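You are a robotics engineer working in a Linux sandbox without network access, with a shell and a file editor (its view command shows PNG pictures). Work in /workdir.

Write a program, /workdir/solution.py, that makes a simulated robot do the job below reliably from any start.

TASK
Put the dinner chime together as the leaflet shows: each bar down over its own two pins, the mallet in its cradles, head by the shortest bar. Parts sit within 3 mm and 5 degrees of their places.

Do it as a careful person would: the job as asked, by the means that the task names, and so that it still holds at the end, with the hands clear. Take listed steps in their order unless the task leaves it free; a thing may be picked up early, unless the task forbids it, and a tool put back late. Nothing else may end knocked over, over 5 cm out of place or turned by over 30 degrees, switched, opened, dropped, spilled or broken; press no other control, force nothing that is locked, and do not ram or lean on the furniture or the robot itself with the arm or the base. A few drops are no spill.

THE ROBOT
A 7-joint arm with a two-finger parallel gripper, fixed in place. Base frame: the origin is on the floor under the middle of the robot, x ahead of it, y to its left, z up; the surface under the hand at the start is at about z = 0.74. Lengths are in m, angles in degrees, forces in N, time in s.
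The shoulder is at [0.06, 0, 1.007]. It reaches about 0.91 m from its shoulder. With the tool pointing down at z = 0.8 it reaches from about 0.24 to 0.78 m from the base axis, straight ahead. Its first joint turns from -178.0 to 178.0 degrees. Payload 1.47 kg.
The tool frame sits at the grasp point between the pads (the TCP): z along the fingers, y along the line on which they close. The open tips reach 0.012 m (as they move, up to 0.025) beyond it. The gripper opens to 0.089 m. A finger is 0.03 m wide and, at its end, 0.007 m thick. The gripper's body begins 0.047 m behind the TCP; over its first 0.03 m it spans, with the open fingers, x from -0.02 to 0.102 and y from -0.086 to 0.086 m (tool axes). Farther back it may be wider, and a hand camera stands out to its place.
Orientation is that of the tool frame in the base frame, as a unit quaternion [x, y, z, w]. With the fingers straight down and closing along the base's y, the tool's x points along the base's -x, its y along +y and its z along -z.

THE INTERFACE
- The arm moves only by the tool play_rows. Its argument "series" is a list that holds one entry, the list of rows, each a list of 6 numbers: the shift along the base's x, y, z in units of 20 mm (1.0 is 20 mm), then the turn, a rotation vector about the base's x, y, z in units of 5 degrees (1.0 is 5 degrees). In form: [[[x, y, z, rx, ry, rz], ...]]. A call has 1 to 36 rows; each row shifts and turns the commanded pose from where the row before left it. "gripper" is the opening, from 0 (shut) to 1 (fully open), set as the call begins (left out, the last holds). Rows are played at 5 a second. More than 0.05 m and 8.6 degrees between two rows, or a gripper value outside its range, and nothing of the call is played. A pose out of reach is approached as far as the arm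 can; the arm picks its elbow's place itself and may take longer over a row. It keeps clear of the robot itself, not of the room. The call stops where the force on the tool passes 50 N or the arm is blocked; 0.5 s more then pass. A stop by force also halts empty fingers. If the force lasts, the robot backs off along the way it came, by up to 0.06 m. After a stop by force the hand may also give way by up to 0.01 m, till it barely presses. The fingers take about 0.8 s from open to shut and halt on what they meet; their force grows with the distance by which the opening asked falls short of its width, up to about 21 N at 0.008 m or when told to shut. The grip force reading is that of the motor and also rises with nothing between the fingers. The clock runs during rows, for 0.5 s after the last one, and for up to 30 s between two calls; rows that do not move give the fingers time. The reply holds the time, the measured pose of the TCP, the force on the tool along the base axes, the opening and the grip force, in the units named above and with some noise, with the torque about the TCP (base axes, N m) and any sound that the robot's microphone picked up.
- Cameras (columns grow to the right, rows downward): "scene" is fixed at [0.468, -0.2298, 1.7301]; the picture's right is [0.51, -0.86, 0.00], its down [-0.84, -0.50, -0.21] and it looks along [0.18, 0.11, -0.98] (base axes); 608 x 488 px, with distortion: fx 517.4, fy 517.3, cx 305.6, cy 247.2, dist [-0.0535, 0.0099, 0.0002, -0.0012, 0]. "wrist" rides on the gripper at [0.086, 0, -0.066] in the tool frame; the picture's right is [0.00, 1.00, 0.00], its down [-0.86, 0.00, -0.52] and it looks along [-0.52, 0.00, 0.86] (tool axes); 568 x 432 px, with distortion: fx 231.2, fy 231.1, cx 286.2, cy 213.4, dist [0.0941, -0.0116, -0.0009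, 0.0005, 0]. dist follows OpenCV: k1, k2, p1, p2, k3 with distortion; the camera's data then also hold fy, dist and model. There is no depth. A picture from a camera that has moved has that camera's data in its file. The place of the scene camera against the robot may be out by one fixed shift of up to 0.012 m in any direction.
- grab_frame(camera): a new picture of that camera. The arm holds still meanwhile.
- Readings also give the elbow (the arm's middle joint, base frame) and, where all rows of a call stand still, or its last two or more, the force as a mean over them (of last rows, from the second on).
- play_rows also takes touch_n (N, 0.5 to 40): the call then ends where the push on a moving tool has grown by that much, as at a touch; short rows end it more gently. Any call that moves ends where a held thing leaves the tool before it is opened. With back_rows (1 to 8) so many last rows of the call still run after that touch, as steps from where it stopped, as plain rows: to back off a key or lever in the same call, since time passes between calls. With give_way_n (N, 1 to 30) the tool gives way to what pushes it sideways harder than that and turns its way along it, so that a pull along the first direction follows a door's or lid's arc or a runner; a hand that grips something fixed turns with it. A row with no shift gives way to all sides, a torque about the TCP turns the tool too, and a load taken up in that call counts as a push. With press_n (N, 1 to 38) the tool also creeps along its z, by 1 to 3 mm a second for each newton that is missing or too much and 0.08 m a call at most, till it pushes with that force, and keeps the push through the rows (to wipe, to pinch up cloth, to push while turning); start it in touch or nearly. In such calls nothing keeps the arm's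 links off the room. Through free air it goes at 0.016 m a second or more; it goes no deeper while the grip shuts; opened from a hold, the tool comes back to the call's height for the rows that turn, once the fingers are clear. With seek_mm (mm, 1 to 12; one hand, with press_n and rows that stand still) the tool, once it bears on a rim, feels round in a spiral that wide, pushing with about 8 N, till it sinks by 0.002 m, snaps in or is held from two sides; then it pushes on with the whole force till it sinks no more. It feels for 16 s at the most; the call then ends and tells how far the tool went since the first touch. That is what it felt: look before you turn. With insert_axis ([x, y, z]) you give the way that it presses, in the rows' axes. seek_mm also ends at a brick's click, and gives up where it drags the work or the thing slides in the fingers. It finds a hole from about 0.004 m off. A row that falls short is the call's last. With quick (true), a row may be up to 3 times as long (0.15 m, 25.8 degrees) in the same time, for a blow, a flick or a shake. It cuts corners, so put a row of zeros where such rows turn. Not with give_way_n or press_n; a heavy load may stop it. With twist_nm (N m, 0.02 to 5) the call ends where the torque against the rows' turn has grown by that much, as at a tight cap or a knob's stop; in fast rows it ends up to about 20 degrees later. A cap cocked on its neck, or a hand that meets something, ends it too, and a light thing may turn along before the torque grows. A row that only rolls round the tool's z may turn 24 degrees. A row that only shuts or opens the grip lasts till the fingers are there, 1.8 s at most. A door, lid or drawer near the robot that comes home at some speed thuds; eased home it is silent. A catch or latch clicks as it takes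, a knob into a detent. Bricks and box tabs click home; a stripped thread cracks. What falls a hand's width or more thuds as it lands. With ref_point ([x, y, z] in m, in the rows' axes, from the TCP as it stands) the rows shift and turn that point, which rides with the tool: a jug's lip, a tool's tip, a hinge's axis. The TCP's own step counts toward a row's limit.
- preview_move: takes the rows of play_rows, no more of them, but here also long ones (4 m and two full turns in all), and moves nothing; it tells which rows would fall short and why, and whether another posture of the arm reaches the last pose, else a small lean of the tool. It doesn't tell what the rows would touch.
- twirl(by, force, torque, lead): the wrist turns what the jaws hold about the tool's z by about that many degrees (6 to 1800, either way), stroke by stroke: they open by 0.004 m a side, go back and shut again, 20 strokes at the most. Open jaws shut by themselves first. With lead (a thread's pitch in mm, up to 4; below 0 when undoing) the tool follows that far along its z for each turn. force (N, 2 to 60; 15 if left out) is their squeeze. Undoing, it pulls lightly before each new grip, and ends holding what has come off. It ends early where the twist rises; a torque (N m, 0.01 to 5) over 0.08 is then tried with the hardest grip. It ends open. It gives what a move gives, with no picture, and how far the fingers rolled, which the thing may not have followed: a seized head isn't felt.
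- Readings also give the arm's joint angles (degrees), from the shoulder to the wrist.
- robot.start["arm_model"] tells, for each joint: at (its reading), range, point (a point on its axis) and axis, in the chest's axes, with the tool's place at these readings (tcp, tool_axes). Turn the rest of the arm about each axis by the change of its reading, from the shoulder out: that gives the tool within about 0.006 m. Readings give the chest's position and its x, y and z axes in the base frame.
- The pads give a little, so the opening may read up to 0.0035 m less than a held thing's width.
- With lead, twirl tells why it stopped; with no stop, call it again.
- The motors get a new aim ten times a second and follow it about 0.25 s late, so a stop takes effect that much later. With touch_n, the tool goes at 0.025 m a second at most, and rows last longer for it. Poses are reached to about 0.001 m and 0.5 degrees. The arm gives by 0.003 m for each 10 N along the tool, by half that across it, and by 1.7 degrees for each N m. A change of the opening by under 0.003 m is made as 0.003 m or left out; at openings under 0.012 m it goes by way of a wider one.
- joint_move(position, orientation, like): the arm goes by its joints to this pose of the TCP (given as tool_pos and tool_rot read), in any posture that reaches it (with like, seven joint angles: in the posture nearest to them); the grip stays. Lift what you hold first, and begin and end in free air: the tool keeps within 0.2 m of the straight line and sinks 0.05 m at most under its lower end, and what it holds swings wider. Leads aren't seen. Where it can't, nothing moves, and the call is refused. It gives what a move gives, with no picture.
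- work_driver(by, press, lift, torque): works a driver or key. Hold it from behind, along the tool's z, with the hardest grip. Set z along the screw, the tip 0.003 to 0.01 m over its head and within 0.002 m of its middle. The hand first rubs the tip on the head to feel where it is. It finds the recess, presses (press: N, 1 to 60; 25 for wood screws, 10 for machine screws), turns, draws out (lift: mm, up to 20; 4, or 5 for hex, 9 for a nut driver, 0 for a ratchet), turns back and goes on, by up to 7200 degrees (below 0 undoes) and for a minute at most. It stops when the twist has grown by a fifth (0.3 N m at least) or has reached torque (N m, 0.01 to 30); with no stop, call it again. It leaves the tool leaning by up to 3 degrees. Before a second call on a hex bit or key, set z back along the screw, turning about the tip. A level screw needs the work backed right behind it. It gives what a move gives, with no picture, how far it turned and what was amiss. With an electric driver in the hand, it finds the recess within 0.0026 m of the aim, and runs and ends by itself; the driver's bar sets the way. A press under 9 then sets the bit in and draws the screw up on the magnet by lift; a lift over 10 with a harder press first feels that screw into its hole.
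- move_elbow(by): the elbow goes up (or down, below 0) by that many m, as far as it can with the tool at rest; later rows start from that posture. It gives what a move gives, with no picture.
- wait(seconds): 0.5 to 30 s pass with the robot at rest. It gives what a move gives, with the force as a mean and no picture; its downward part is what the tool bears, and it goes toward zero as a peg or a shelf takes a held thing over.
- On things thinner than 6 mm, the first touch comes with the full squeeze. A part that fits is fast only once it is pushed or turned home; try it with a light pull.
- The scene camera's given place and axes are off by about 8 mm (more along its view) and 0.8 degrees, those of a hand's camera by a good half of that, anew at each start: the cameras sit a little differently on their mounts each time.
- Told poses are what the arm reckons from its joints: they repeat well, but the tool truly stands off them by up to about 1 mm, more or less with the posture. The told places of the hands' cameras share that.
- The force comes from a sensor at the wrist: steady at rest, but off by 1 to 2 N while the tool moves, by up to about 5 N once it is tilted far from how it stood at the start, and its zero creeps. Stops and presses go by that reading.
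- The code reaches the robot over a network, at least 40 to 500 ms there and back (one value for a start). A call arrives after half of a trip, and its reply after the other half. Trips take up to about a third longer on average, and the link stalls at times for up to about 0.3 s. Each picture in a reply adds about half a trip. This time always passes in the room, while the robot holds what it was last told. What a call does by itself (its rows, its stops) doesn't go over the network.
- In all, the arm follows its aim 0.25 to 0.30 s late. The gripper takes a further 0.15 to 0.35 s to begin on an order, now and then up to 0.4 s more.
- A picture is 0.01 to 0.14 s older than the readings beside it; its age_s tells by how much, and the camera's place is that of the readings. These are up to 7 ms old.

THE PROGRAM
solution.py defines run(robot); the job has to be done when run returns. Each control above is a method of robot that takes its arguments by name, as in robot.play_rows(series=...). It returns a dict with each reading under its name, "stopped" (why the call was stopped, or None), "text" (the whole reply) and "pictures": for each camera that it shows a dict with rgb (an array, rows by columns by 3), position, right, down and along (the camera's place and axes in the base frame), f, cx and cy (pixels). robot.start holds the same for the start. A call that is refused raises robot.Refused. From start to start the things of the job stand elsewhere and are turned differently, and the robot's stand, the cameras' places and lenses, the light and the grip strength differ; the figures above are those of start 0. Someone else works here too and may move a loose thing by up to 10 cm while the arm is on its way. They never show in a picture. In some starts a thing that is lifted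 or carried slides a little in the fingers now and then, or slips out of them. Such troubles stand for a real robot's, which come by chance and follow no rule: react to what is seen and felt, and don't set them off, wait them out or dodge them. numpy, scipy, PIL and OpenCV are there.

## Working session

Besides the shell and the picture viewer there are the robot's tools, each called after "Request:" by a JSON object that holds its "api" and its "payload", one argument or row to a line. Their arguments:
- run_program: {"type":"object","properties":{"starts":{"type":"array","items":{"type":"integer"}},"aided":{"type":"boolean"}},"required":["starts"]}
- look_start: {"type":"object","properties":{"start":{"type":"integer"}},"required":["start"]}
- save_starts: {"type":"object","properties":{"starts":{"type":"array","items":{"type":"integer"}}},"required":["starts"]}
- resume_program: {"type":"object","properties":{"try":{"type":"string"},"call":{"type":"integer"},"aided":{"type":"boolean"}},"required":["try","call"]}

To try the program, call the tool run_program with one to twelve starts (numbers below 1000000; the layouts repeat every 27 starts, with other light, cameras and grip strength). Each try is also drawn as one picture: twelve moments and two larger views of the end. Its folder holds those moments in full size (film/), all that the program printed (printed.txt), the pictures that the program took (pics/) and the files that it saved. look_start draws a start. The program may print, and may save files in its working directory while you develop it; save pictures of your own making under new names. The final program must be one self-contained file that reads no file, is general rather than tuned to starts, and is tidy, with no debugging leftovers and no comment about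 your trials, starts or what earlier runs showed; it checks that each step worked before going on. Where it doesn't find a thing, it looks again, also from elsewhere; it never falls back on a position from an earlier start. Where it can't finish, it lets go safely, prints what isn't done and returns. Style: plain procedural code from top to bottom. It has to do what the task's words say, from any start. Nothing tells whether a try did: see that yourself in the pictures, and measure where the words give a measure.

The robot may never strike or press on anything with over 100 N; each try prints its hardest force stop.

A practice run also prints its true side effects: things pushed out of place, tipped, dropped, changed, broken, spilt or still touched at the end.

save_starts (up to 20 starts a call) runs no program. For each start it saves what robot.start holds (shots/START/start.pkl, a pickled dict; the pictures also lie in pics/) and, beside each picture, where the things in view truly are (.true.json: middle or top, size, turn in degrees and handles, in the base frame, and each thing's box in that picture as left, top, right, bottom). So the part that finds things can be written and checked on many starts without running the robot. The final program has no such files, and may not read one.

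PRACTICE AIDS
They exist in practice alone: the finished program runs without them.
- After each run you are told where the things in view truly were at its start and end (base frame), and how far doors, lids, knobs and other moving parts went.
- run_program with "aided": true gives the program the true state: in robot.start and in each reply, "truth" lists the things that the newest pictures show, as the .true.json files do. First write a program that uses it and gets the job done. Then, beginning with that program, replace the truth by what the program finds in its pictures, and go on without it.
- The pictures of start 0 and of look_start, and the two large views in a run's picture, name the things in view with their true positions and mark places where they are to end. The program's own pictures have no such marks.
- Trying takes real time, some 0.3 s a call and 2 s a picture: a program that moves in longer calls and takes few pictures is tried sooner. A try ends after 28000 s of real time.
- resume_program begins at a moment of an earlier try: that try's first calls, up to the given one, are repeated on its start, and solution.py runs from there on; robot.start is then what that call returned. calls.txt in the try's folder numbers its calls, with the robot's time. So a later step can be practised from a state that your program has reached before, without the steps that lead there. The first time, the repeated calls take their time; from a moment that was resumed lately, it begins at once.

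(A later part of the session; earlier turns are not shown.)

```bash
cd /workdir; ls . dev runs; cat dev/p1_vision.py
```

```text
.:
dev
pics
runs
shots
solution.py
start0

dev:
a.png
b.png
base.py
c.png
fitgeo.py
geo.py
geo0.pkl
p1_vision.py
reach.py
reach2.py
sheet.py
sheet0.png
sheet18.png
sheet9.png
show.py
t1.py
t2.py
t3.py
t4.py
tv.py

runs:
003_start0
004_start0
005_start23
"""Put the dinner chime together: four bars over their pins, longest first, then the mallet in its cradles.

Poses are 4 x 4 matrices in the base frame. A bar's and the mallet's frame sits at its middle, x along it (toward
the mallet's head) and z up. The box's frame sits under its middle, x toward the shortest bar, y away from the cradles.
"""
import itertools

import cv2
import numpy as np
from scipy.ndimage import gaussian_filter1d
from scipy.spatial.transform import Rotation

# The parts, in metres.
NAMES = ["longest bar", "long bar", "short bar", "shortest bar", "mallet"]
LENGTHS = [0.170, 0.152, 0.135, 0.120, 0.190]
MALLET = 4
BAR_WIDTH, BAR_THICK, HOLE_RADIUS, HOLE_SHARE = 0.032, 0.009, 0.0027, 0.276
HEAD_X, HEAD_RADIUS, SHAFT_RADIUS = 0.081, 0.014, 0.005
BOX_X, BOX_Y, BOX_TOP, BOX_RIM, FELT_TOP, PIN_TOP = 0.1044, 0.1144, 0.044, 0.0423, 0.050, 0.065
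FELT_X, FELT_Y, DISC_RADIUS = 0.017, 0.006, 0.012
SLOTS_X, SLOTS_Y = [-0.069, -0.023, 0.023, 0.069], 0.020
CRADLES_X, CRADLES_Y, CRADLED_Z = [-0.055, 0.050], -0.092, 0.060

# The arm and the hand.
SHOULDER = np.array([0.06, 0.0, 1.007])
WRIST_BACK, WRIST_ASIDE, MOST_STRETCH, LEAST_STRETCH = 0.2468, 0.076, 0.645, 0.25
FULL_OPENING, FINGER_HALF = 0.0887, 0.015
FINGER_SHAPE = [(0, 0.007), (0.012, 0.008), (0.024, 0.009), (0.035, 0.011), (0.044, 0.020), (0.060, 0.034)]

# Colour mixes that fall off across an edge, from inside to outside; ANY takes every change of colour.
ANY, DARK_WOOD, RED, NOT_RED = (0, 0, 0), (0.5, -1, 0), (1, -1, 0), (-1, 1, 0)

state = {}


# ---------------------------------------------------------------- geometry

def shift(x=0.0, y=0.0, z=0.0):
    pose = np.eye(4)
    pose[:3, 3] = x, y, z
    return pose


def turn(axis, degrees):
    pose = np.eye(4)
    pose[:3, :3] = Rotation.from_euler(axis, degrees, degrees=True).as_matrix()
    return pose


def twist(six):
    """The pose for a shift and a rotation vector."""
    pose = shift(*six[:3])
    pose[:3, :3] = cv2.Rodrigues(np.array(six[3:], float))[0]
    return pose


def carry(pose, points):
    return np.asarray(points, float) @ pose[:3, :3].T + pose[:3, 3]


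def unit(vectors):
    return vectors / (np.linalg.norm(vectors, axis=-1, keepdims=True) + 1e-12)


def wrap(degrees):
    return (degrees + 180) % 360 - 180


def bearing(vector):
    return np.degrees(np.arctan2(vector[1], vector[0]))


def pose_along(middle, direction):
    """A pose with x along the direction and y level."""
    slope = np.degrees(np.arcsin(unit(direction)[2]))
    return shift(*middle) @ turn("z", bearing(direction)) @ turn("y", -slope)


def seat(box, part):
    """Where a part belongs."""
    if part == MALLET:
        return box @ shift(0, CRADLES_Y, CRADLED_Z)
    return box @ shift(SLOTS_X[part], SLOTS_Y, FELT_TOP + BAR_THICK / 2) @ turn("z", 90)


def over_box(point, margin=0.0):
    if state["box"] is None:
        return False
    x, y, _ = carry(np.linalg.inv(state["box"]), point)
    return abs(x) < BOX_X + margin and abs(y) < BOX_Y + margin


def tip_length(opening):
    """How far the finger tips reach beyond the TCP; they swing on links 55 mm long."""
    return np.sqrt(0.055 ** 2 - (opening / 2 - 0.0089) ** 2) - 0.030


def finger_points(opening, side):
    """The corners of one finger in the tool frame."""
    return np.array([[x, side * (opening / 2 + out), tip_length(opening) - back]
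                     for back, thick in FINGER_SHAPE for x in (-FINGER_HALF, 0, FINGER_HALF) for out in (0, thick)])


# ---------------------------------------------------------------- pictures

def make_view(picture, opening=None):
    """A picture with its camera. Given the opening, it is the wrist's: the hand is masked, the mount corrected."""
    left, _, right = np.linalg.svd(np.array([picture["right"], picture["down"], picture["along"]], float).T)
    told = shift(*picture["position"])
    told[:3, :3] = left @ right
    view = {"rgb": np.asarray(picture["rgb"], np.float32), "told": told, "camera": told, "wrist": opening is not None,
            "lens": (picture["f"], picture.get("fy", picture["f"]), picture["cx"], picture["cy"]),
            "dist": picture.get("dist", np.zeros(5))}
    view["clear"] = np.zeros(view["rgb"].shape[:2], np.uint8)
    view["clear"][4:-4, 4:-4] = 1
    if view["wrist"]:
        view["camera"] = told @ state["mount_error"]
        mounted = state["mount"] @ state["mount_error"]
        body = [[x, y, -0.047] for x in (0.0, 0.035) for y in (-0.07, 0, 0.07)] + [[0.03, 0, -0.062]]
        parts = [body]
        for side in (-1, 1):
            finger = finger_points(opening, side)
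            link = [[x, side * y, -0.06] for x in (-0.018, 0.018) for y in (0.035, 0.08)]
            parts += [finger[:24], finger[18:], np.vstack([finger[30:], link])]
        for points in parts:
            outline = project(view, np.array(points), mounted).round().astype(np.int32)
            cv2.fillConvexPoly(view["clear"], cv2.convexHull(outline), 0)
    return view


def project(view, points, camera=None):
    camera = view["camera"] if camera is None else camera
    local = (points - camera[:3, 3]) @ camera[:3, :3]
    depth = np.maximum(local[..., 2], 1e-3)
    x, y = np.clip(local[..., 0] / depth, -1.6, 1.6), np.clip(local[..., 1] / depth, -1.6, 1.6)
    k1, k2, p1, p2, k3 = view["dist"]
    fx, fy, cx, cy = view["lens"]
    r2 = x * x + y * y
    gain = 1 + r2 * (k1 + r2 * (k2 + r2 * k3))
    return np.stack([fx * (x * gain + 2 * p1 * x * y + p2 * (r2 + 2 * x * x)) + cx,
                     fy * (y * gain + p1 * (r2 + 2 * y * y) + 2 * p2 * x * y) + cy], -1)


def sample(image, pixels, mode=cv2.INTER_LINEAR):
    pixels = pixels.astype(np.float32)
    return cv2.remap(image, pixels[..., 0], pixels[..., 1], mode)


def in_sight(view, pixels):
    return sample(view["clear"], pixels[None], cv2.INTER_NEAREST)[0] > 0


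def at_height(view, point, z):
    """The point on the same line of sight at another height."""
    eye = view["camera"][:3, 3]
    return eye + (point - eye) * (z - eye[2]) / (point[2] - eye[2])


def plan_view(view, z, cell):
    """The work area as from straight above, on the plane at z: its colours, what is in sight, and its points."""
    eye = view["camera"][:3, 3]
    span = 2.0 * (eye[2] - z)
    xs = np.arange(max(0.15, eye[0] - span), min(0.98, eye[0] + span), cell)
    ys = np.arange(max(-0.85, eye[1] - span), min(0.45, eye[1] + span), cell)
    points = np.stack(np.broadcast_arrays(xs[None, :], ys[:, None], z), -1).astype(np.float32)
    pixels = project(view, points)
    return sample(view["rgb"], pixels), sample(view["clear"], pixels, cv2.INTER_NEAREST) > 0, points


def peaks(score, least, apart, most):
    """Rows and columns of the highest local maxima."""
    rows, columns = np.nonzero((score >= cv2.dilate(score, np.ones((apart, apart)))) & (score > least))
    order = np.argsort(-score[rows, columns])[:most]
    return list(zip(rows[order], columns[order]))


# ---------------------------------------------------------------- fitting outlines to pictures
# An outline is a table with one row for each point: place, tangent, outward normal, colour mix, least contrast.

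def edge_row(place, tangent, outward, mix, least):
    return np.concatenate([place, tangent, outward, mix, [least]])


def block_edges(eye, middle, half, top, foot, counts, mix, least):
    """The silhouette of an upright block; without a foot, its sides that face the eye are left out."""
    rows = []
    for axis, side in itertools.product((0, 1), (-1, 1)):
        outward, tangent = np.eye(3)[axis] * side, np.eye(3)[1 - axis]
        centre = np.array([middle[0], middle[1], top]) + outward * half[axis]
        if (eye - centre) @ outward > 0:
            if foot is None:
                continue
            centre[2] = foot
        for along in np.linspace(-1, 1, counts[axis]) * (half[1 - axis] - 0.004):
            rows.append(edge_row(centre + along * tangent, tangent, outward, mix, least))
    return rows


def ring_edges(centre, radius, count, mix, least, first=(1, 0, 0), second=(0, 1, 0)):
    rows = []
    for angle in np.arange(count) * 2 * np.pi / count:
        outward = np.cos(angle) * np.array(first) + np.sin(angle) * np.array(second)
        tangent = np.cos(angle) * np.array(second) - np.sin(angle) * np.array(first)
        rows.append(edge_row(centre + radius * outward, tangent, outward, mix, least))
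    return rows


def box_outline(eye, covered=()):
    rows = block_edges(eye, (0, 0), (BOX_X, BOX_Y), BOX_RIM, 0.0, (24, 24), DARK_WOOD, 4)
    for bar, x in enumerate(SLOTS_X):
        if bar not in covered:
            rows += ring_edges(np.array([x, SLOTS_Y, BOX_TOP]), DISC_RADIUS, 8, NOT_RED, 2)
            for side in (-1, 1):
                middle = (x, SLOTS_Y + side * HOLE_SHARE * LENGTHS[bar])
                rows += block_edges(eye, middle, (FELT_X, FELT_Y), FELT_TOP, None, (2, 6), RED, 7)
    return np.array(rows)


def bar_outline(eye, bar):
    half = (LENGTHS[bar] / 2, BAR_WIDTH / 2)
    rows = block_edges(eye, (0, 0), half, BAR_THICK / 2, -BAR_THICK / 2, (7, 18), ANY, 6)
    for side in (-1, 1):
        rows += ring_edges(np.array([side * HOLE_SHARE * LENGTHS[bar], 0, BAR_THICK / 2]), HOLE_RADIUS, 6, ANY, 6)
    return np.array(rows)


def mallet_outline(eye):
    axis, head = np.array([1.0, 0, 0]), np.array([HEAD_X, 0, 0])
    sight, distance = unit(head - eye), np.linalg.norm(head - eye)
    across = unit(np.cross(sight, axis))
    radius = HEAD_RADIUS / np.sqrt(1 - min(HEAD_RADIUS / distance, 0.5) ** 2)
    rows = ring_edges(head, radius, 28, RED, 5, np.cross(across, sight), across)
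    rows = [row for row in rows if row[6] > -0.8]
    for x, side in itertools.product(np.linspace(-0.088, 0.060, 16), (-1, 1)):
        rows.append(edge_row(axis * x + side * SHAFT_RADIUS * across, axis, side * across, ANY, 4))
    for aside in np.linspace(-0.0015, 0.0015, 5):
        rows.append(edge_row(-axis * LENGTHS[MALLET] / 2 + aside * across, across, -axis, ANY, 4))
    return np.array(rows)


def part_outline(part):
    return mallet_outline if part == MALLET else lambda eye: bar_outline(eye, part)


def trace(view, pose, outline_of, reach):
    """Look for the edge within reach pixels of each point of an outline."""
    outline = outline_of(carry(np.linalg.inv(pose), view["camera"][:3, 3]))
    outline = outline[in_sight(view, project(view, carry(pose, outline[:, :3])))]
    if len(outline) < 12:
        return None
    places, mixes = outline[:, :3], outline[:, 9:12]
    pixels, ahead, outside = (project(view, carry(pose, places + 1e-4 * step))
                              for step in (0, outline[:, 3:6], outline[:, 6:9]))
    along = unit(ahead - pixels)
    across = along[:, ::-1] * [1, -1]
    across *= np.sign(np.sum((outside - pixels) * across, 1))[:, None]
    steps = np.arange(-reach - 2, reach + 2.01, 0.25)
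    line = pixels[:, None] + across[:, None] * steps[:, None]
    profile = sum(sample(view["rgb"], line + aside * along[:, None], cv2.INTER_CUBIC) for aside in (-1, 0, 1)) / 3
    fall = -4 * gaussian_filter1d(profile, 3, axis=1, order=1)
    contrast = np.where(mixes.any(1)[:, None], np.einsum("nsc,nc->ns", fall, mixes), np.linalg.norm(fall, axis=2))
    before, here, after = contrast[:, 7:-9], contrast[:, 8:-8], contrast[:, 9:-7]
    merit = here * (here >= before) * (here >= after) * np.exp(-0.5 * (steps[8:-8] / reach) ** 2)
    best = np.arange(len(outline)), merit.argmax(1)
    bend = np.minimum(before[best] - 2 * here[best] + after[best], -1e-6)
    offset = steps[8:-8][best[1]] + np.clip(0.125 * (before[best] - after[best]) / bend, -0.25, 0.25)
    found = (merit[best] > 0) & (here[best] > outline[:, 12])
    return {"view": view, "places": places[found], "across": across[found], "sought": len(outline),
            "pixels": (pixels + across * offset[:, None])[found]}


def misses(edges, pose, camera=None):
    """How many pixels the outline at this pose lies off the traced edges."""
    pixels = project(edges["view"], carry(pose, edges["places"]), camera)
    return np.sum((pixels - edges["pixels"]) * edges["across"], 1)


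def settle(misses_at, values, spreads, tolerance):
    """Robust least squares for values that are expected within spreads of zero."""
    for _ in range(4):
        miss = misses_at(values)
        slopes = np.array([misses_at(values + 1e-6 * step) - miss for step in np.eye(len(values))]).T / 1e-6
        weighted = slopes.T / (1 + (miss / tolerance) ** 2) / tolerance ** 2
        values = values - np.linalg.solve(weighted @ slopes + np.diag(spreads ** -2.0),
                                          weighted @ miss + values / spreads ** 2)
    return values


def fit(view, start, outline_of, spreads, reaches):
    """Move a pose until its outline lies on the picture's edges. Gives the pose and the share that does."""
    values, share = np.zeros(6), 0.0
    for reach in reaches:
        edges = trace(view, start @ twist(values), outline_of, reach)
        if edges is None:
            return start, 0.0
        values = settle(lambda six: misses(edges, start @ twist(six)), values, np.array(spreads), reach / 4)
        share = np.sum(np.abs(misses(edges, start @ twist(values))) < 0.8) / edges["sought"]
    return start @ twist(values), share


def fit_box(view, start, covered, reaches=(10, 6, 3, 2, 2)):
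    level = shift(start[0, 3], start[1, 3], state["table"]) @ turn("z", bearing(start[:3, 0]))
    spreads = [0.02, 0.02, 0.0005, 0.001, 0.001, 0.2] if view["wrist"] else [0.02, 0.02, 0.01, 0.01, 0.01, 0.2]
    return fit(view, level, lambda eye: box_outline(eye, covered), spreads, reaches)


def measure_mount(views, box):
    """Find the wrist camera's mounting error and the table's height from views of the box from several sides."""
    def poses(values, index):
        own = twist(values[12 + 6 * index:18 + 6 * index])
        return box @ twist(values[6:12]), views[index]["told"] @ twist(values[:6]) @ own

    spreads = np.array([0.004] * 3 + [0.008] * 3 + [0.02, 0.02, 0.002, 1e-4, 1e-4, 0.2]
                       + ([0.0004] * 3 + [0.0005] * 3) * len(views))
    values = np.zeros(len(spreads))
    for reach in (12, 8, 4, 3, 2, 2):
        traced = {}
        for index, view in enumerate(views):
            pose, camera = poses(values, index)
            edges = trace(dict(view, camera=camera), pose, box_outline, reach)
            if edges is None:
                return None
            traced[index] = edges
        values = settle(lambda v: np.concatenate([misses(e, *poses(v, i)) for i, e in traced.items()]),
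                        values, spreads, reach / 4)
    share = min(np.sum(np.abs(misses(e, *poses(values, i))) < 0.8) / e["sought"] for i, e in traced.items())
    return (twist(values[:6]), box @ twist(values[6:12])) if share > 0.55 else None


# ---------------------------------------------------------------- finding things anywhere in a picture

def redness(rgb):
    return (rgb[..., 0] - 2 * rgb[..., 1] + rgb[..., 2]) / (rgb.sum(-1) + 40)


def find_box(view):
    """Match the pattern of dark wood, red felts and seated bars at every turn, then fit the best."""
    cell, covered = 0.003, state["seated"]
    rgb, clear, points = plan_view(view, state["table"] + FELT_TOP, cell)
    offsets = np.arange(-56, 57) * cell
    if min(rgb.shape[:2]) <= len(offsets):
        return None
    red, green = rgb[..., 0], rgb[..., 1]
    felt = np.clip((redness(rgb) - 0.2) / 0.1, 0, 1) * clear
    wood = np.clip((red / (green + 2) - 1.2) / 0.3, 0, 1) * np.clip((75 - green) / 30, 0, 1) * clear
    maps = cv2.copyMakeBorder(np.dstack([wood, felt]).astype(np.float32), 56, 56, 56, 56, cv2.BORDER_CONSTANT)
    x, y = np.meshgrid(offsets, offsets)
    pattern = np.zeros(x.shape + (2,), np.float32)
    pattern[(abs(x) < BOX_X + 0.02) & (abs(y) < BOX_Y + 0.02)] = -1, 0
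    pattern[(abs(x) < BOX_X) & (abs(y) < BOX_Y)] = 1, -0.5
    for bar, slot in enumerate(SLOTS_X):
        in_line, along = abs(x - slot) < FELT_X, abs(y - SLOTS_Y)
        if bar in covered:
            pattern[in_line & (along < LENGTHS[bar] / 2)] = -1, 0
        else:
            pattern[in_line & (abs(along - HOLE_SHARE * LENGTHS[bar]) < FELT_Y)] = 0, 5
    guesses = []
    for yaw in range(0, 360, 4):
        turned = cv2.warpAffine(pattern, cv2.getRotationMatrix2D((56, 56), -yaw, 1), x.shape)
        _, score, _, (column, row) = cv2.minMaxLoc(cv2.matchTemplate(maps, turned, cv2.TM_CCORR))
        guesses.append((score, yaw, points[row, column]))
    tried, fits = [], []
    for _, yaw, point in sorted(guesses, key=lambda guess: -guess[0]):
        if len(tried) < 4 and all(abs(wrap(yaw - other)) > 30 for other in tried):
            tried.append(yaw)
            fits.append(fit_box(view, shift(*point) @ turn("z", yaw), covered, (6, 4, 3, 2)))
    pose, share = max(fits, key=lambda result: result[1])
    return pose if share > 0.5 else None


def find_holes(view, z):
    """Small dark spots with brass all round them."""
    rgb, clear, points = plan_view(view, z, 0.001)
    smooth = cv2.GaussianBlur(rgb, (0, 0), 1.2)
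    light = (smooth[..., 0] + smooth[..., 1]) / 2
    ring = np.zeros((17, 17), np.uint8)
    cv2.circle(ring, (8, 8), 7, 1)
    around = cv2.filter2D(smooth, -1, ring / ring.sum())
    brassy = (around[..., 0] > 0.98 * around[..., 1]) & (around[..., 1] > 0.6 * around[..., 0])
    brassy &= (around[..., 2] < 0.75 * around[..., 0]) | (around[..., 0] > 230)
    score = (cv2.erode(light, ring) - light) / (around[..., 0] + 25) * (brassy & clear)
    return [points[peak].astype(float) for peak in peaks(score.astype(np.float32), 0.08, 9, 30)]


def find_bar(view, bar):
    """Try every pair of holes as every bar; keep the best pair that is this bar rather than another."""
    table, eye = state["table"], view["camera"][:3, 3]
    plane = table + 0.02
    fine = view["wrist"] and eye[2] - table < 0.3
    results = []
    for first, second in itertools.combinations(find_holes(view, plane), 2):
        middle, apart = (first + second) / 2, np.linalg.norm(second - first)
        on_box = over_box(at_height(view, middle, table + PIN_TOP), 0.06)
        fits = []
        for other in range(MALLET):
            top = eye[2] - (eye[2] - plane) * 2 * HOLE_SHARE * LENGTHS[other] / apart
            doubt = 0.004 + 0.035 * (eye[2] - plane)
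            if not table + BAR_THICK - doubt < top < table + (0.085 if on_box else 0.035) + doubt:
                continue
            start = pose_along(at_height(view, middle, top), second - first) @ shift(z=-BAR_THICK / 2)
            if looks_like_brass(view, start, other):
                tilt = 0.15 if fine else 0.01
                spreads = [0.01, 0.01, 0.02, tilt / 3, tilt, 0.05]
                fits.append(fit(view, start, part_outline(other), spreads, (4, 3, 2, 2)) + (other,))
        if fits:
            pose, share, best = max(fits, key=lambda result: result[1])
            if best == bar and share > 0.6:
                results.append((pose, share))
    return max(results, key=lambda result: result[1])[0] if results else None


def looks_like_brass(view, pose, bar):
    """Whether the top of a bar at this pose would show yellow or a highlight from end to end."""
    places = [[x * LENGTHS[bar], y, BAR_THICK / 2] for x in np.linspace(-0.45, 0.45, 13) for y in (-0.009, 0.009)]
    pixels = project(view, carry(pose, places))
    red, green, blue = sample(view["rgb"], pixels[None])[0][in_sight(view, pixels)].T
    brassy = (red > 0.98 * green) & (green > 0.55 * red) & ((blue < 0.75 * red) | (red > 230))
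    return len(red) > 15 and brassy.mean() > 0.85


def find_mallet(view):
    """A round red head, with a pale shaft running from it."""
    table, cell = state["table"], 0.001
    rgb, clear, points = plan_view(view, table + HEAD_RADIUS, cell)
    red = (np.clip((redness(rgb) - 0.12) / 0.1, 0, 1) * clear).astype(np.float32)
    radii = np.hypot(*np.mgrid[-30:31, -30:31]) * cell
    inner, outer = radii < 0.011, (radii > 0.022) & (radii < 0.028)
    score = cv2.filter2D(red, -1, inner / inner.sum() - outer / outer.sum())
    results = []
    for peak in peaks(score, 0.6, 31, 4):
        row, column = peak
        patch = np.s_[max(row - 22, 0):row + 23, max(column - 22, 0):column + 23]
        spot = np.average(points[patch].reshape(-1, 3), 0, red[patch].ravel() ** 2)
        raised = at_height(view, spot, table + CRADLED_Z)
        heads = [at_height(view, spot, table + HEAD_RADIUS)] + [raised] * int(over_box(raised, 0.05))
        for head in heads:
            for slope in (-3, 5) if head is not raised else (-15, 0):
                start = aim_shaft(view, head, slope)
                spreads = [0.01, 0.01, 0.01, 1e-4, 0.1 if view["wrist"] else 0.01, 0.05]
                results.append(fit(view, start, mallet_outline, spreads, (4, 3, 2, 2)))
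    pose, share = max(results, key=lambda result: result[1], default=(None, 0))
    return pose if share > 0.6 else None


def aim_shaft(view, head, slope):
    """The mallet's pose with its head here and its tail rising by slope, turned to where a shaft shows best."""
    angles, rise = np.radians(np.arange(0, 360, 0.75)), np.radians(slope)
    tails = np.stack([np.cos(angles) * np.cos(rise), np.sin(angles) * np.cos(rise), 0 * angles + np.sin(rise)], 1)
    sides = np.stack([-np.sin(angles), np.cos(angles), 0 * angles], 1)
    line = head + tails[:, None] * np.linspace(0.022, 0.165, 30)[:, None]
    pixels = [project(view, line + aside * sides[:, None]) for aside in (0, -0.008, 0.008)]
    middle, left, right = (sample(view["rgb"], place) for place in pixels)
    woody = (middle[..., 0] > middle[..., 1]) & (middle[..., 1] > 1.15 * middle[..., 2])
    ridge = np.minimum(np.linalg.norm(middle - left, axis=2), np.linalg.norm(middle - right, axis=2))
    score = np.sqrt(np.minimum(ridge, 60)) * woody * sample(view["clear"], pixels[0], cv2.INTER_NEAREST)
    tail = tails[gaussian_filter1d(score.mean(1), 1, mode="wrap").argmax()]
    return pose_along(head + HEAD_X * tail, -tail)


def find_part(view, part):
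    return find_mallet(view) if part == MALLET else find_bar(view, part)
```

```bash
cd /workdir; cat dev/tv.py; echo ------; cat dev/base.py; echo ------; cat dev/t4.py; echo -----; cat dev/show.py; echo ----; cat solution.py
```

```text
import pickle,json,time,sys
exec(open('/workdir/dev/p1_vision.py').read())
TN=['longest chime bar','long chime bar','short chime bar','shortest chime bar','chime mallet']
def reset():
    mount=shift(0.0864,0,-0.0664); mount[:3,:3]=np.array([[0,1,0],[-.8561,0,-.5167],[-.5167,0,.8561]]).T
    state.update(table=0.74,box=None,seated=set(),mount=mount,mount_error=np.eye(4))
reset()
def lv(f):
    r=pickle.load(open(f,'rb')); k=list(r['pictures'])[-1]
    return make_view(r['pictures'][k],r['opening'] if k=='wrist' else None),r
def err(pose,t,part):
    if pose is None: return 'NONE'
    d=(pose[:3,3]-t['centre'])*1000
    a=bearing(pose[:3,0])-t['yaw']
    if part=='box': d[2]+=32.5; a=wrap(a)
    elif part==MALLET: a=wrap(a)
    else: a=(a-90+90)%180-90
    return '%.0f,%.0f,%.0f/%.1f'%(*d,a)+('!!!' if np.hypot(*d[:2])>35 or abs(a)>5 else '')
def draw(view,items,sc=2):
    im=view['rgb'].copy(); im[view['clear']==0]=im[view['clear']==0]*0.6+[0,0,80]
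    im=cv2.resize(np.clip(im*1.2,0,255).astype(np.uint8),None,fx=sc,fy=sc,interpolation=cv2.INTER_CUBIC)
    for pose,fn in items:
        if pose is None: continue
        e=trace(view,pose,fn,2)
        o=fn(carry(np.linalg.inv(pose),view['camera'][:3,3]))
        for p in project(view,carry(pose,o[:,:3])): cv2.circle(im,tuple(((p+.5)*sc-.5).round().astype(int)),1,(255,0,255),-1)
        if e:
            for p,m in zip(project(view,carry(pose,e['places'])),misses(e,pose)):
                if abs(m)<.8: cv2.circle(im,tuple(((p+.5)*sc-.5).round().astype(int)),1,(0,255,0),-1)
    return im
def sheet(ims,cols,out='/workdir/dev/a.png'):
    h=max(i.shape[0] for i in ims); w=max(i.shape[1] for i in ims)
    ims=[np.pad(i,((0,h-i.shape[0]),(0,w-i.shape[1]),(0,0))) for i in ims]
    while len(ims)%cols: ims.append(ims[0]*0)
    cv2.imwrite(out,np.vstack([np.hstack(ims[i:i+cols]) for i in range(0,len(ims),cols)])[...,::-1])
------
import numpy as np, cv2, pickle
from scipy.spatial.transform import Rotation as Rot
def att(h,pitch=0,roll=0):
    return Rot.from_euler('ZXY',[h,roll,-pitch],degrees=True)*Rot.from_euler('x',180,degrees=True)
class A: pass
def sync(r):
    A.p=np.array(r['tool_pos']); h,roll,mp=(Rot.from_quat(r['tool_rot'])*Rot.from_euler('x',180,degrees=True)).as_euler('ZXY',degrees=True)
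    ref=np.degrees(np.arctan2(A.p[1],A.p[0]-0.06))-r['joint angles'][6]
    A.a=np.array([ref+(h-ref+180)%360-180,-mp,roll])
def init(robot):
    A.r=robot; A.last=robot.start; sync(robot.start); A.n=0
def rep(tag,r):
    M=Rot.from_quat(r['tool_rot'])
    print(tag,'t',r['time_s'],'err',np.round((np.array(r['tool_pos'])-A.p)*1000,1),np.round((M*att(*A.a).inv()).as_rotvec(degrees=True),2),r['stopped'],'F',r.get('mean force',r['ft_force']),'T',r['torque'],'op',r['opening'],r['grip_force'],'J',r['joint angles'])
    extra=[l for l in r['text'].split('\n') if not l.split(':')[0] in ('time_s','tool_pos','tool_rot','ft_force','mean force','torque','opening','grip_force','joint angles','elbow','chest position','chest axes',"joints allow a turn about the tool's z of",'taken')]
    if extra: print('    ',extra)
def go(p=None,a=None,step=0.04,still=2,tag='',**kw):
    a=A.a if a is None else np.array(list(a)+[0]*(3-len(a)),float)
    p=A.p if p is None else np.array(p,float)
    n=int(max(1,np.ceil(np.linalg.norm(p-A.p)/step),np.ceil(np.linalg.norm(a-A.a)/7.5)))
    rows=[]
    for i in range(n):
        R0=att(*(A.a+(a-A.a)*i/n)); R1=att(*(A.a+(a-A.a)*(i+1)/n))
        rows.append(list((p-A.p)/n/0.02)+list((R1*R0.inv()).as_rotvec(degrees=True)/5))
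    rows+=[[0]*6]*still
    for i in range(0,len(rows),36):
        r=A.r.play_rows(series=[[list(map(float,x)) for x in rows[i:i+36]]],**kw)
        if r['stopped']: break
    A.last=r; A.p=p; A.a=a
    rep('go '+tag+' '+str(np.round(p,4))+str(np.round(a,1)),r)
    if r['stopped'] or np.linalg.norm(np.array(r['tool_pos'])-p)>0.005: sync(r)
    return r
def grip(w,n=6):
    r=A.r.play_rows(series=[[[0.]*6]*n],gripper=float(np.clip(w/0.0887,0,1))); A.last=r; rep('grip %.3f'%w,r); return r
def snap(name,cam='wrist'):
    r=A.r.grab_frame(camera=cam)
    pickle.dump(r,open(name+'.pkl','wb'))
    if 'truth' in r: print('   ',[(t['name'],t['centre'],t['yaw'],t['tilt']) for t in r['truth']])
    return r
def truth(r,n):
    return [t for t in r['truth'] if t['name']==n][0]
------
exec(open('/workdir/dev/tv.py').read())
cam=sys.argv[1]
for s in eval(sys.argv[2]):
    reset(); d=pickle.load(open(f'/workdir/shots/{s}/start.pkl','rb'))
    T={t['name']:t for t in json.load(open(f'/workdir/shots/{s}/pics/000_scene.true.json'))['things']}
    v=make_view(d['pictures'][cam],d['opening'] if cam=='wrist' else None)
    t0=time.time(); b=find_box(v); t1=time.time(); state['box']=b
    out=[err(b,T['dinner chime box'],'box')]
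    for p in range(5): out.append(err(find_part(v,p),T[TN[p]],p) if TN[p] in T else '-')
    print(s,out,'%.1f %.1f'%(t1-t0,time.time()-t1),flush=True)
-----
import pickle,sys,cv2,numpy as np
# usage: show.py out scale cols files...
out,sc,cols=sys.argv[1],float(sys.argv[2]),int(sys.argv[3])
ims=[]
for f in sys.argv[4:]:
    if f.endswith('.pkl'):
        im=list(pickle.load(open(f,'rb'))['pictures'].values())[0]['rgb'][...,::-1]
    else: im=cv2.imread(f)
    im=cv2.resize(im,(int(568*sc),int(432*sc)),interpolation=cv2.INTER_CUBIC)
    cv2.putText(im,f.split('/')[-1],(5,20),0,0.6,(0,255,255),1)
    ims.append(im)
while len(ims)%cols: ims.append(ims[0]*0)
cv2.imwrite(out,np.vstack([np.hstack(ims[i:i+cols]) for i in range(0,len(ims),cols)]))
----
import numpy as np, cv2, pickle
from scipy.spatial.transform import Rotation as Rot
def att(h,pitch=0,roll=0):
    return Rot.from_euler('ZXY',[h,roll,-pitch],degrees=True)*Rot.from_euler('x',180,degrees=True)
class A: pass
def sync(r):
    A.p=np.array(r['tool_pos']); h,roll,mp=(Rot.from_quat(r['tool_rot'])*Rot.from_euler('x',180,degrees=True)).as_euler('ZXY',degrees=True)
    ref=np.degrees(np.arctan2(A.p[1],A.p[0]-0.06))-r['joint angles'][6]
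    A.a=np.array([ref+(h-ref+180)%360-180,-mp,roll])
def init(robot):
    A.r=robot; A.last=robot.start; sync(robot.start); A.n=0
def rep(tag,r):
    M=Rot.from_quat(r['tool_rot'])
    print(tag,'t',r['time_s'],'err',np.round((np.array(r['tool_pos'])-A.p)*1000,1),np.round((M*att(*A.a).inv()).as_rotvec(degrees=True),2),r['stopped'],'F',r.get('mean force',r['ft_force']),'T',r['torque'],'op',r['opening'],r['grip_force'],'J',r['joint angles'])
    extra=[l for l in r['text'].split('\n') if not l.split(':')[0] in ('time_s','tool_pos','tool_rot','ft_force','mean force','torque','opening','grip_force','joint angles','elbow','chest position','chest axes',"joints allow a turn about the tool's z of",'taken')]
    if extra: print('    ',extra)
def go(p=None,a=None,step=0.04,still=2,tag='',**kw):
    a=A.a if a is None else np.array(list(a)+[0]*(3-len(a)),float)
    p=A.p if p is None else np.array(p,float)
    n=int(max(1,np.ceil(np.linalg.norm(p-A.p)/step),np.ceil(np.linalg.norm(a-A.a)/7.5)))
    rows=[]
    for i in range(n):
        R0=att(*(A.a+(a-A.a)*i/n)); R1=att(*(A.a+(a-A.a)*(i+1)/n))
        rows.append(list((p-A.p)/n/0.02)+list((R1*R0.inv()).as_rotvec(degrees=True)/5))
    rows+=[[0]*6]*still
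    for i in range(0,len(rows),36):
        r=A.r.play_rows(series=[[list(map(float,x)) for x in rows[i:i+36]]],**kw)
        if r['stopped']: break
    A.last=r; A.p=p; A.a=a
    rep('go '+tag+' '+str(np.round(p,4))+str(np.round(a,1)),r)
    if r['stopped'] or np.linalg.norm(np.array(r['tool_pos'])-p)>0.005: sync(r)
    return r
def grip(w,n=6):
    r=A.r.play_rows(series=[[[0.]*6]*n],gripper=float(np.clip(w/0.0887,0,1))); A.last=r; rep('grip %.3f'%w,r); return r
def snap(name,cam='wrist'):
    r=A.r.grab_frame(camera=cam)
    pickle.dump(r,open(name+'.pkl','wb'))
    if 'truth' in r: print('   ',[(t['name'],t['centre'],t['yaw'],t['tilt']) for t in r['truth']])
    return r
def truth(r,n):
    return [t for t in r['truth'] if t['name']==n][0]
def gp(c,h,off,pt,mis,roll,zc):
    a=[h-mis,pt,-roll]; M=att(*a).as_matrix(); e=att(h).as_matrix()[:,0]
    return np.r_[c[:2],zc]+off*e+0.015*M[:,0]-0.0245*M[:,2],a
def run(robot):
    init(robot)
    T={t['name']:t for t in robot.start['truth']}
    t=T['longest chime bar']; c=np.array(t['centre']); h=t['yaw']+90
    go([0.55,-0.35,0.92],[0,30])
    go([0.62,-0.45,0.87],[-30,35]); snap('look0')
    go([0.66,-0.49,0.84],[-30,40]); snap('look1')
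    tcp,a=gp(c,h,-0.068,45,23,0,0.7485)
    go(tcp+[-0.005,0.005,0.04],a,gripper=0.85); snap('pre1')
    go(tcp,step=0.01,touch_n=4); snap('pre2')
    for w in (0.06,0.05,0.042,0.036,0.0):
        grip(w,4); snap('cl%d'%(w*1000))
    go(tcp+[0,0,0.01],step=0.005,still=4); snap('held1')
    go(tcp+[-0.01,0.01,0.05],step=0.02,still=4); snap('held2')
    go(tcp+[-0.05,0.02,0.10],step=0.02,still=4); snap('held3')
    tcp2,a2=gp(np.array([0.45,-0.52]),-30,-0.068,45,0,0,0.7365)
    go(tcp2+[0,0,0.06],a2); snap('held4')
    go(tcp2+[0,0,0.015],a2); snap('held5')
    go(tcp2-[0,0,0.002],step=0.002,touch_n=3); snap('held6')
    grip(0.05); r=snap('rel')
    go(A.p+[0,0,0.08],[-30,25]); r=snap('rel2')
    t=truth(r,'longest chime bar'); c=np.array(t['centre']); h=(t['yaw']+180)%180-90
    tcp,a=gp(c,h,-0.007,25,0,0,0.741)
    go(tcp+[0,0,0.04],a,gripper=0.5); snap('re0')
    go(tcp-[0,0,0.004],step=0.002,touch_n=3); snap('re1')
    go(A.p+[0,0,0.002])
    grip(0); snap('re2')
    go(A.p+[0,0,0.05]); snap('re3')
    go(A.p-[0,0,0.055],step=0.002,touch_n=3); grip(0.05); go(A.p+[0,0,0.1])
    t=T['chime mallet']; c=np.array(t['centre']); h=t['yaw']
    for pt in (25,):
        tcp,a=gp(c,h,0.015,pt,0,0,0.742)
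        go(tcp+[0,0,0.12],a,gripper=0.45); snap('m0')
        go(tcp+[0,0,0.04],a); snap('m1')
        go(tcp,step=0.004,touch_n=3); snap('m2')
        grip(0); snap('m3')
        go(A.p+[0,0,0.12],still=4); snap('m4')
        b=T['dinner chime box']; bc=np.array(b['centre']); ya=np.radians(b['yaw']); u=np.array([np.cos(ya),np.sin(ya),0]); v=np.array([-u[1],u[0],0])
        tcp,a=gp(bc-0.093*v,b['yaw'],0.015,pt-3,0,0,0.789)
        go(tcp+[0,0,0.06],a); snap('m5')
        go(tcp+[0,0,0.022],a); snap('m6')
        go(tcp-[0,0,0.008],step=0.002,touch_n=2); snap('m7')
        grip(0.03); snap('m8')
        go(A.p+[0,0,0.06]); snap('m9')
```

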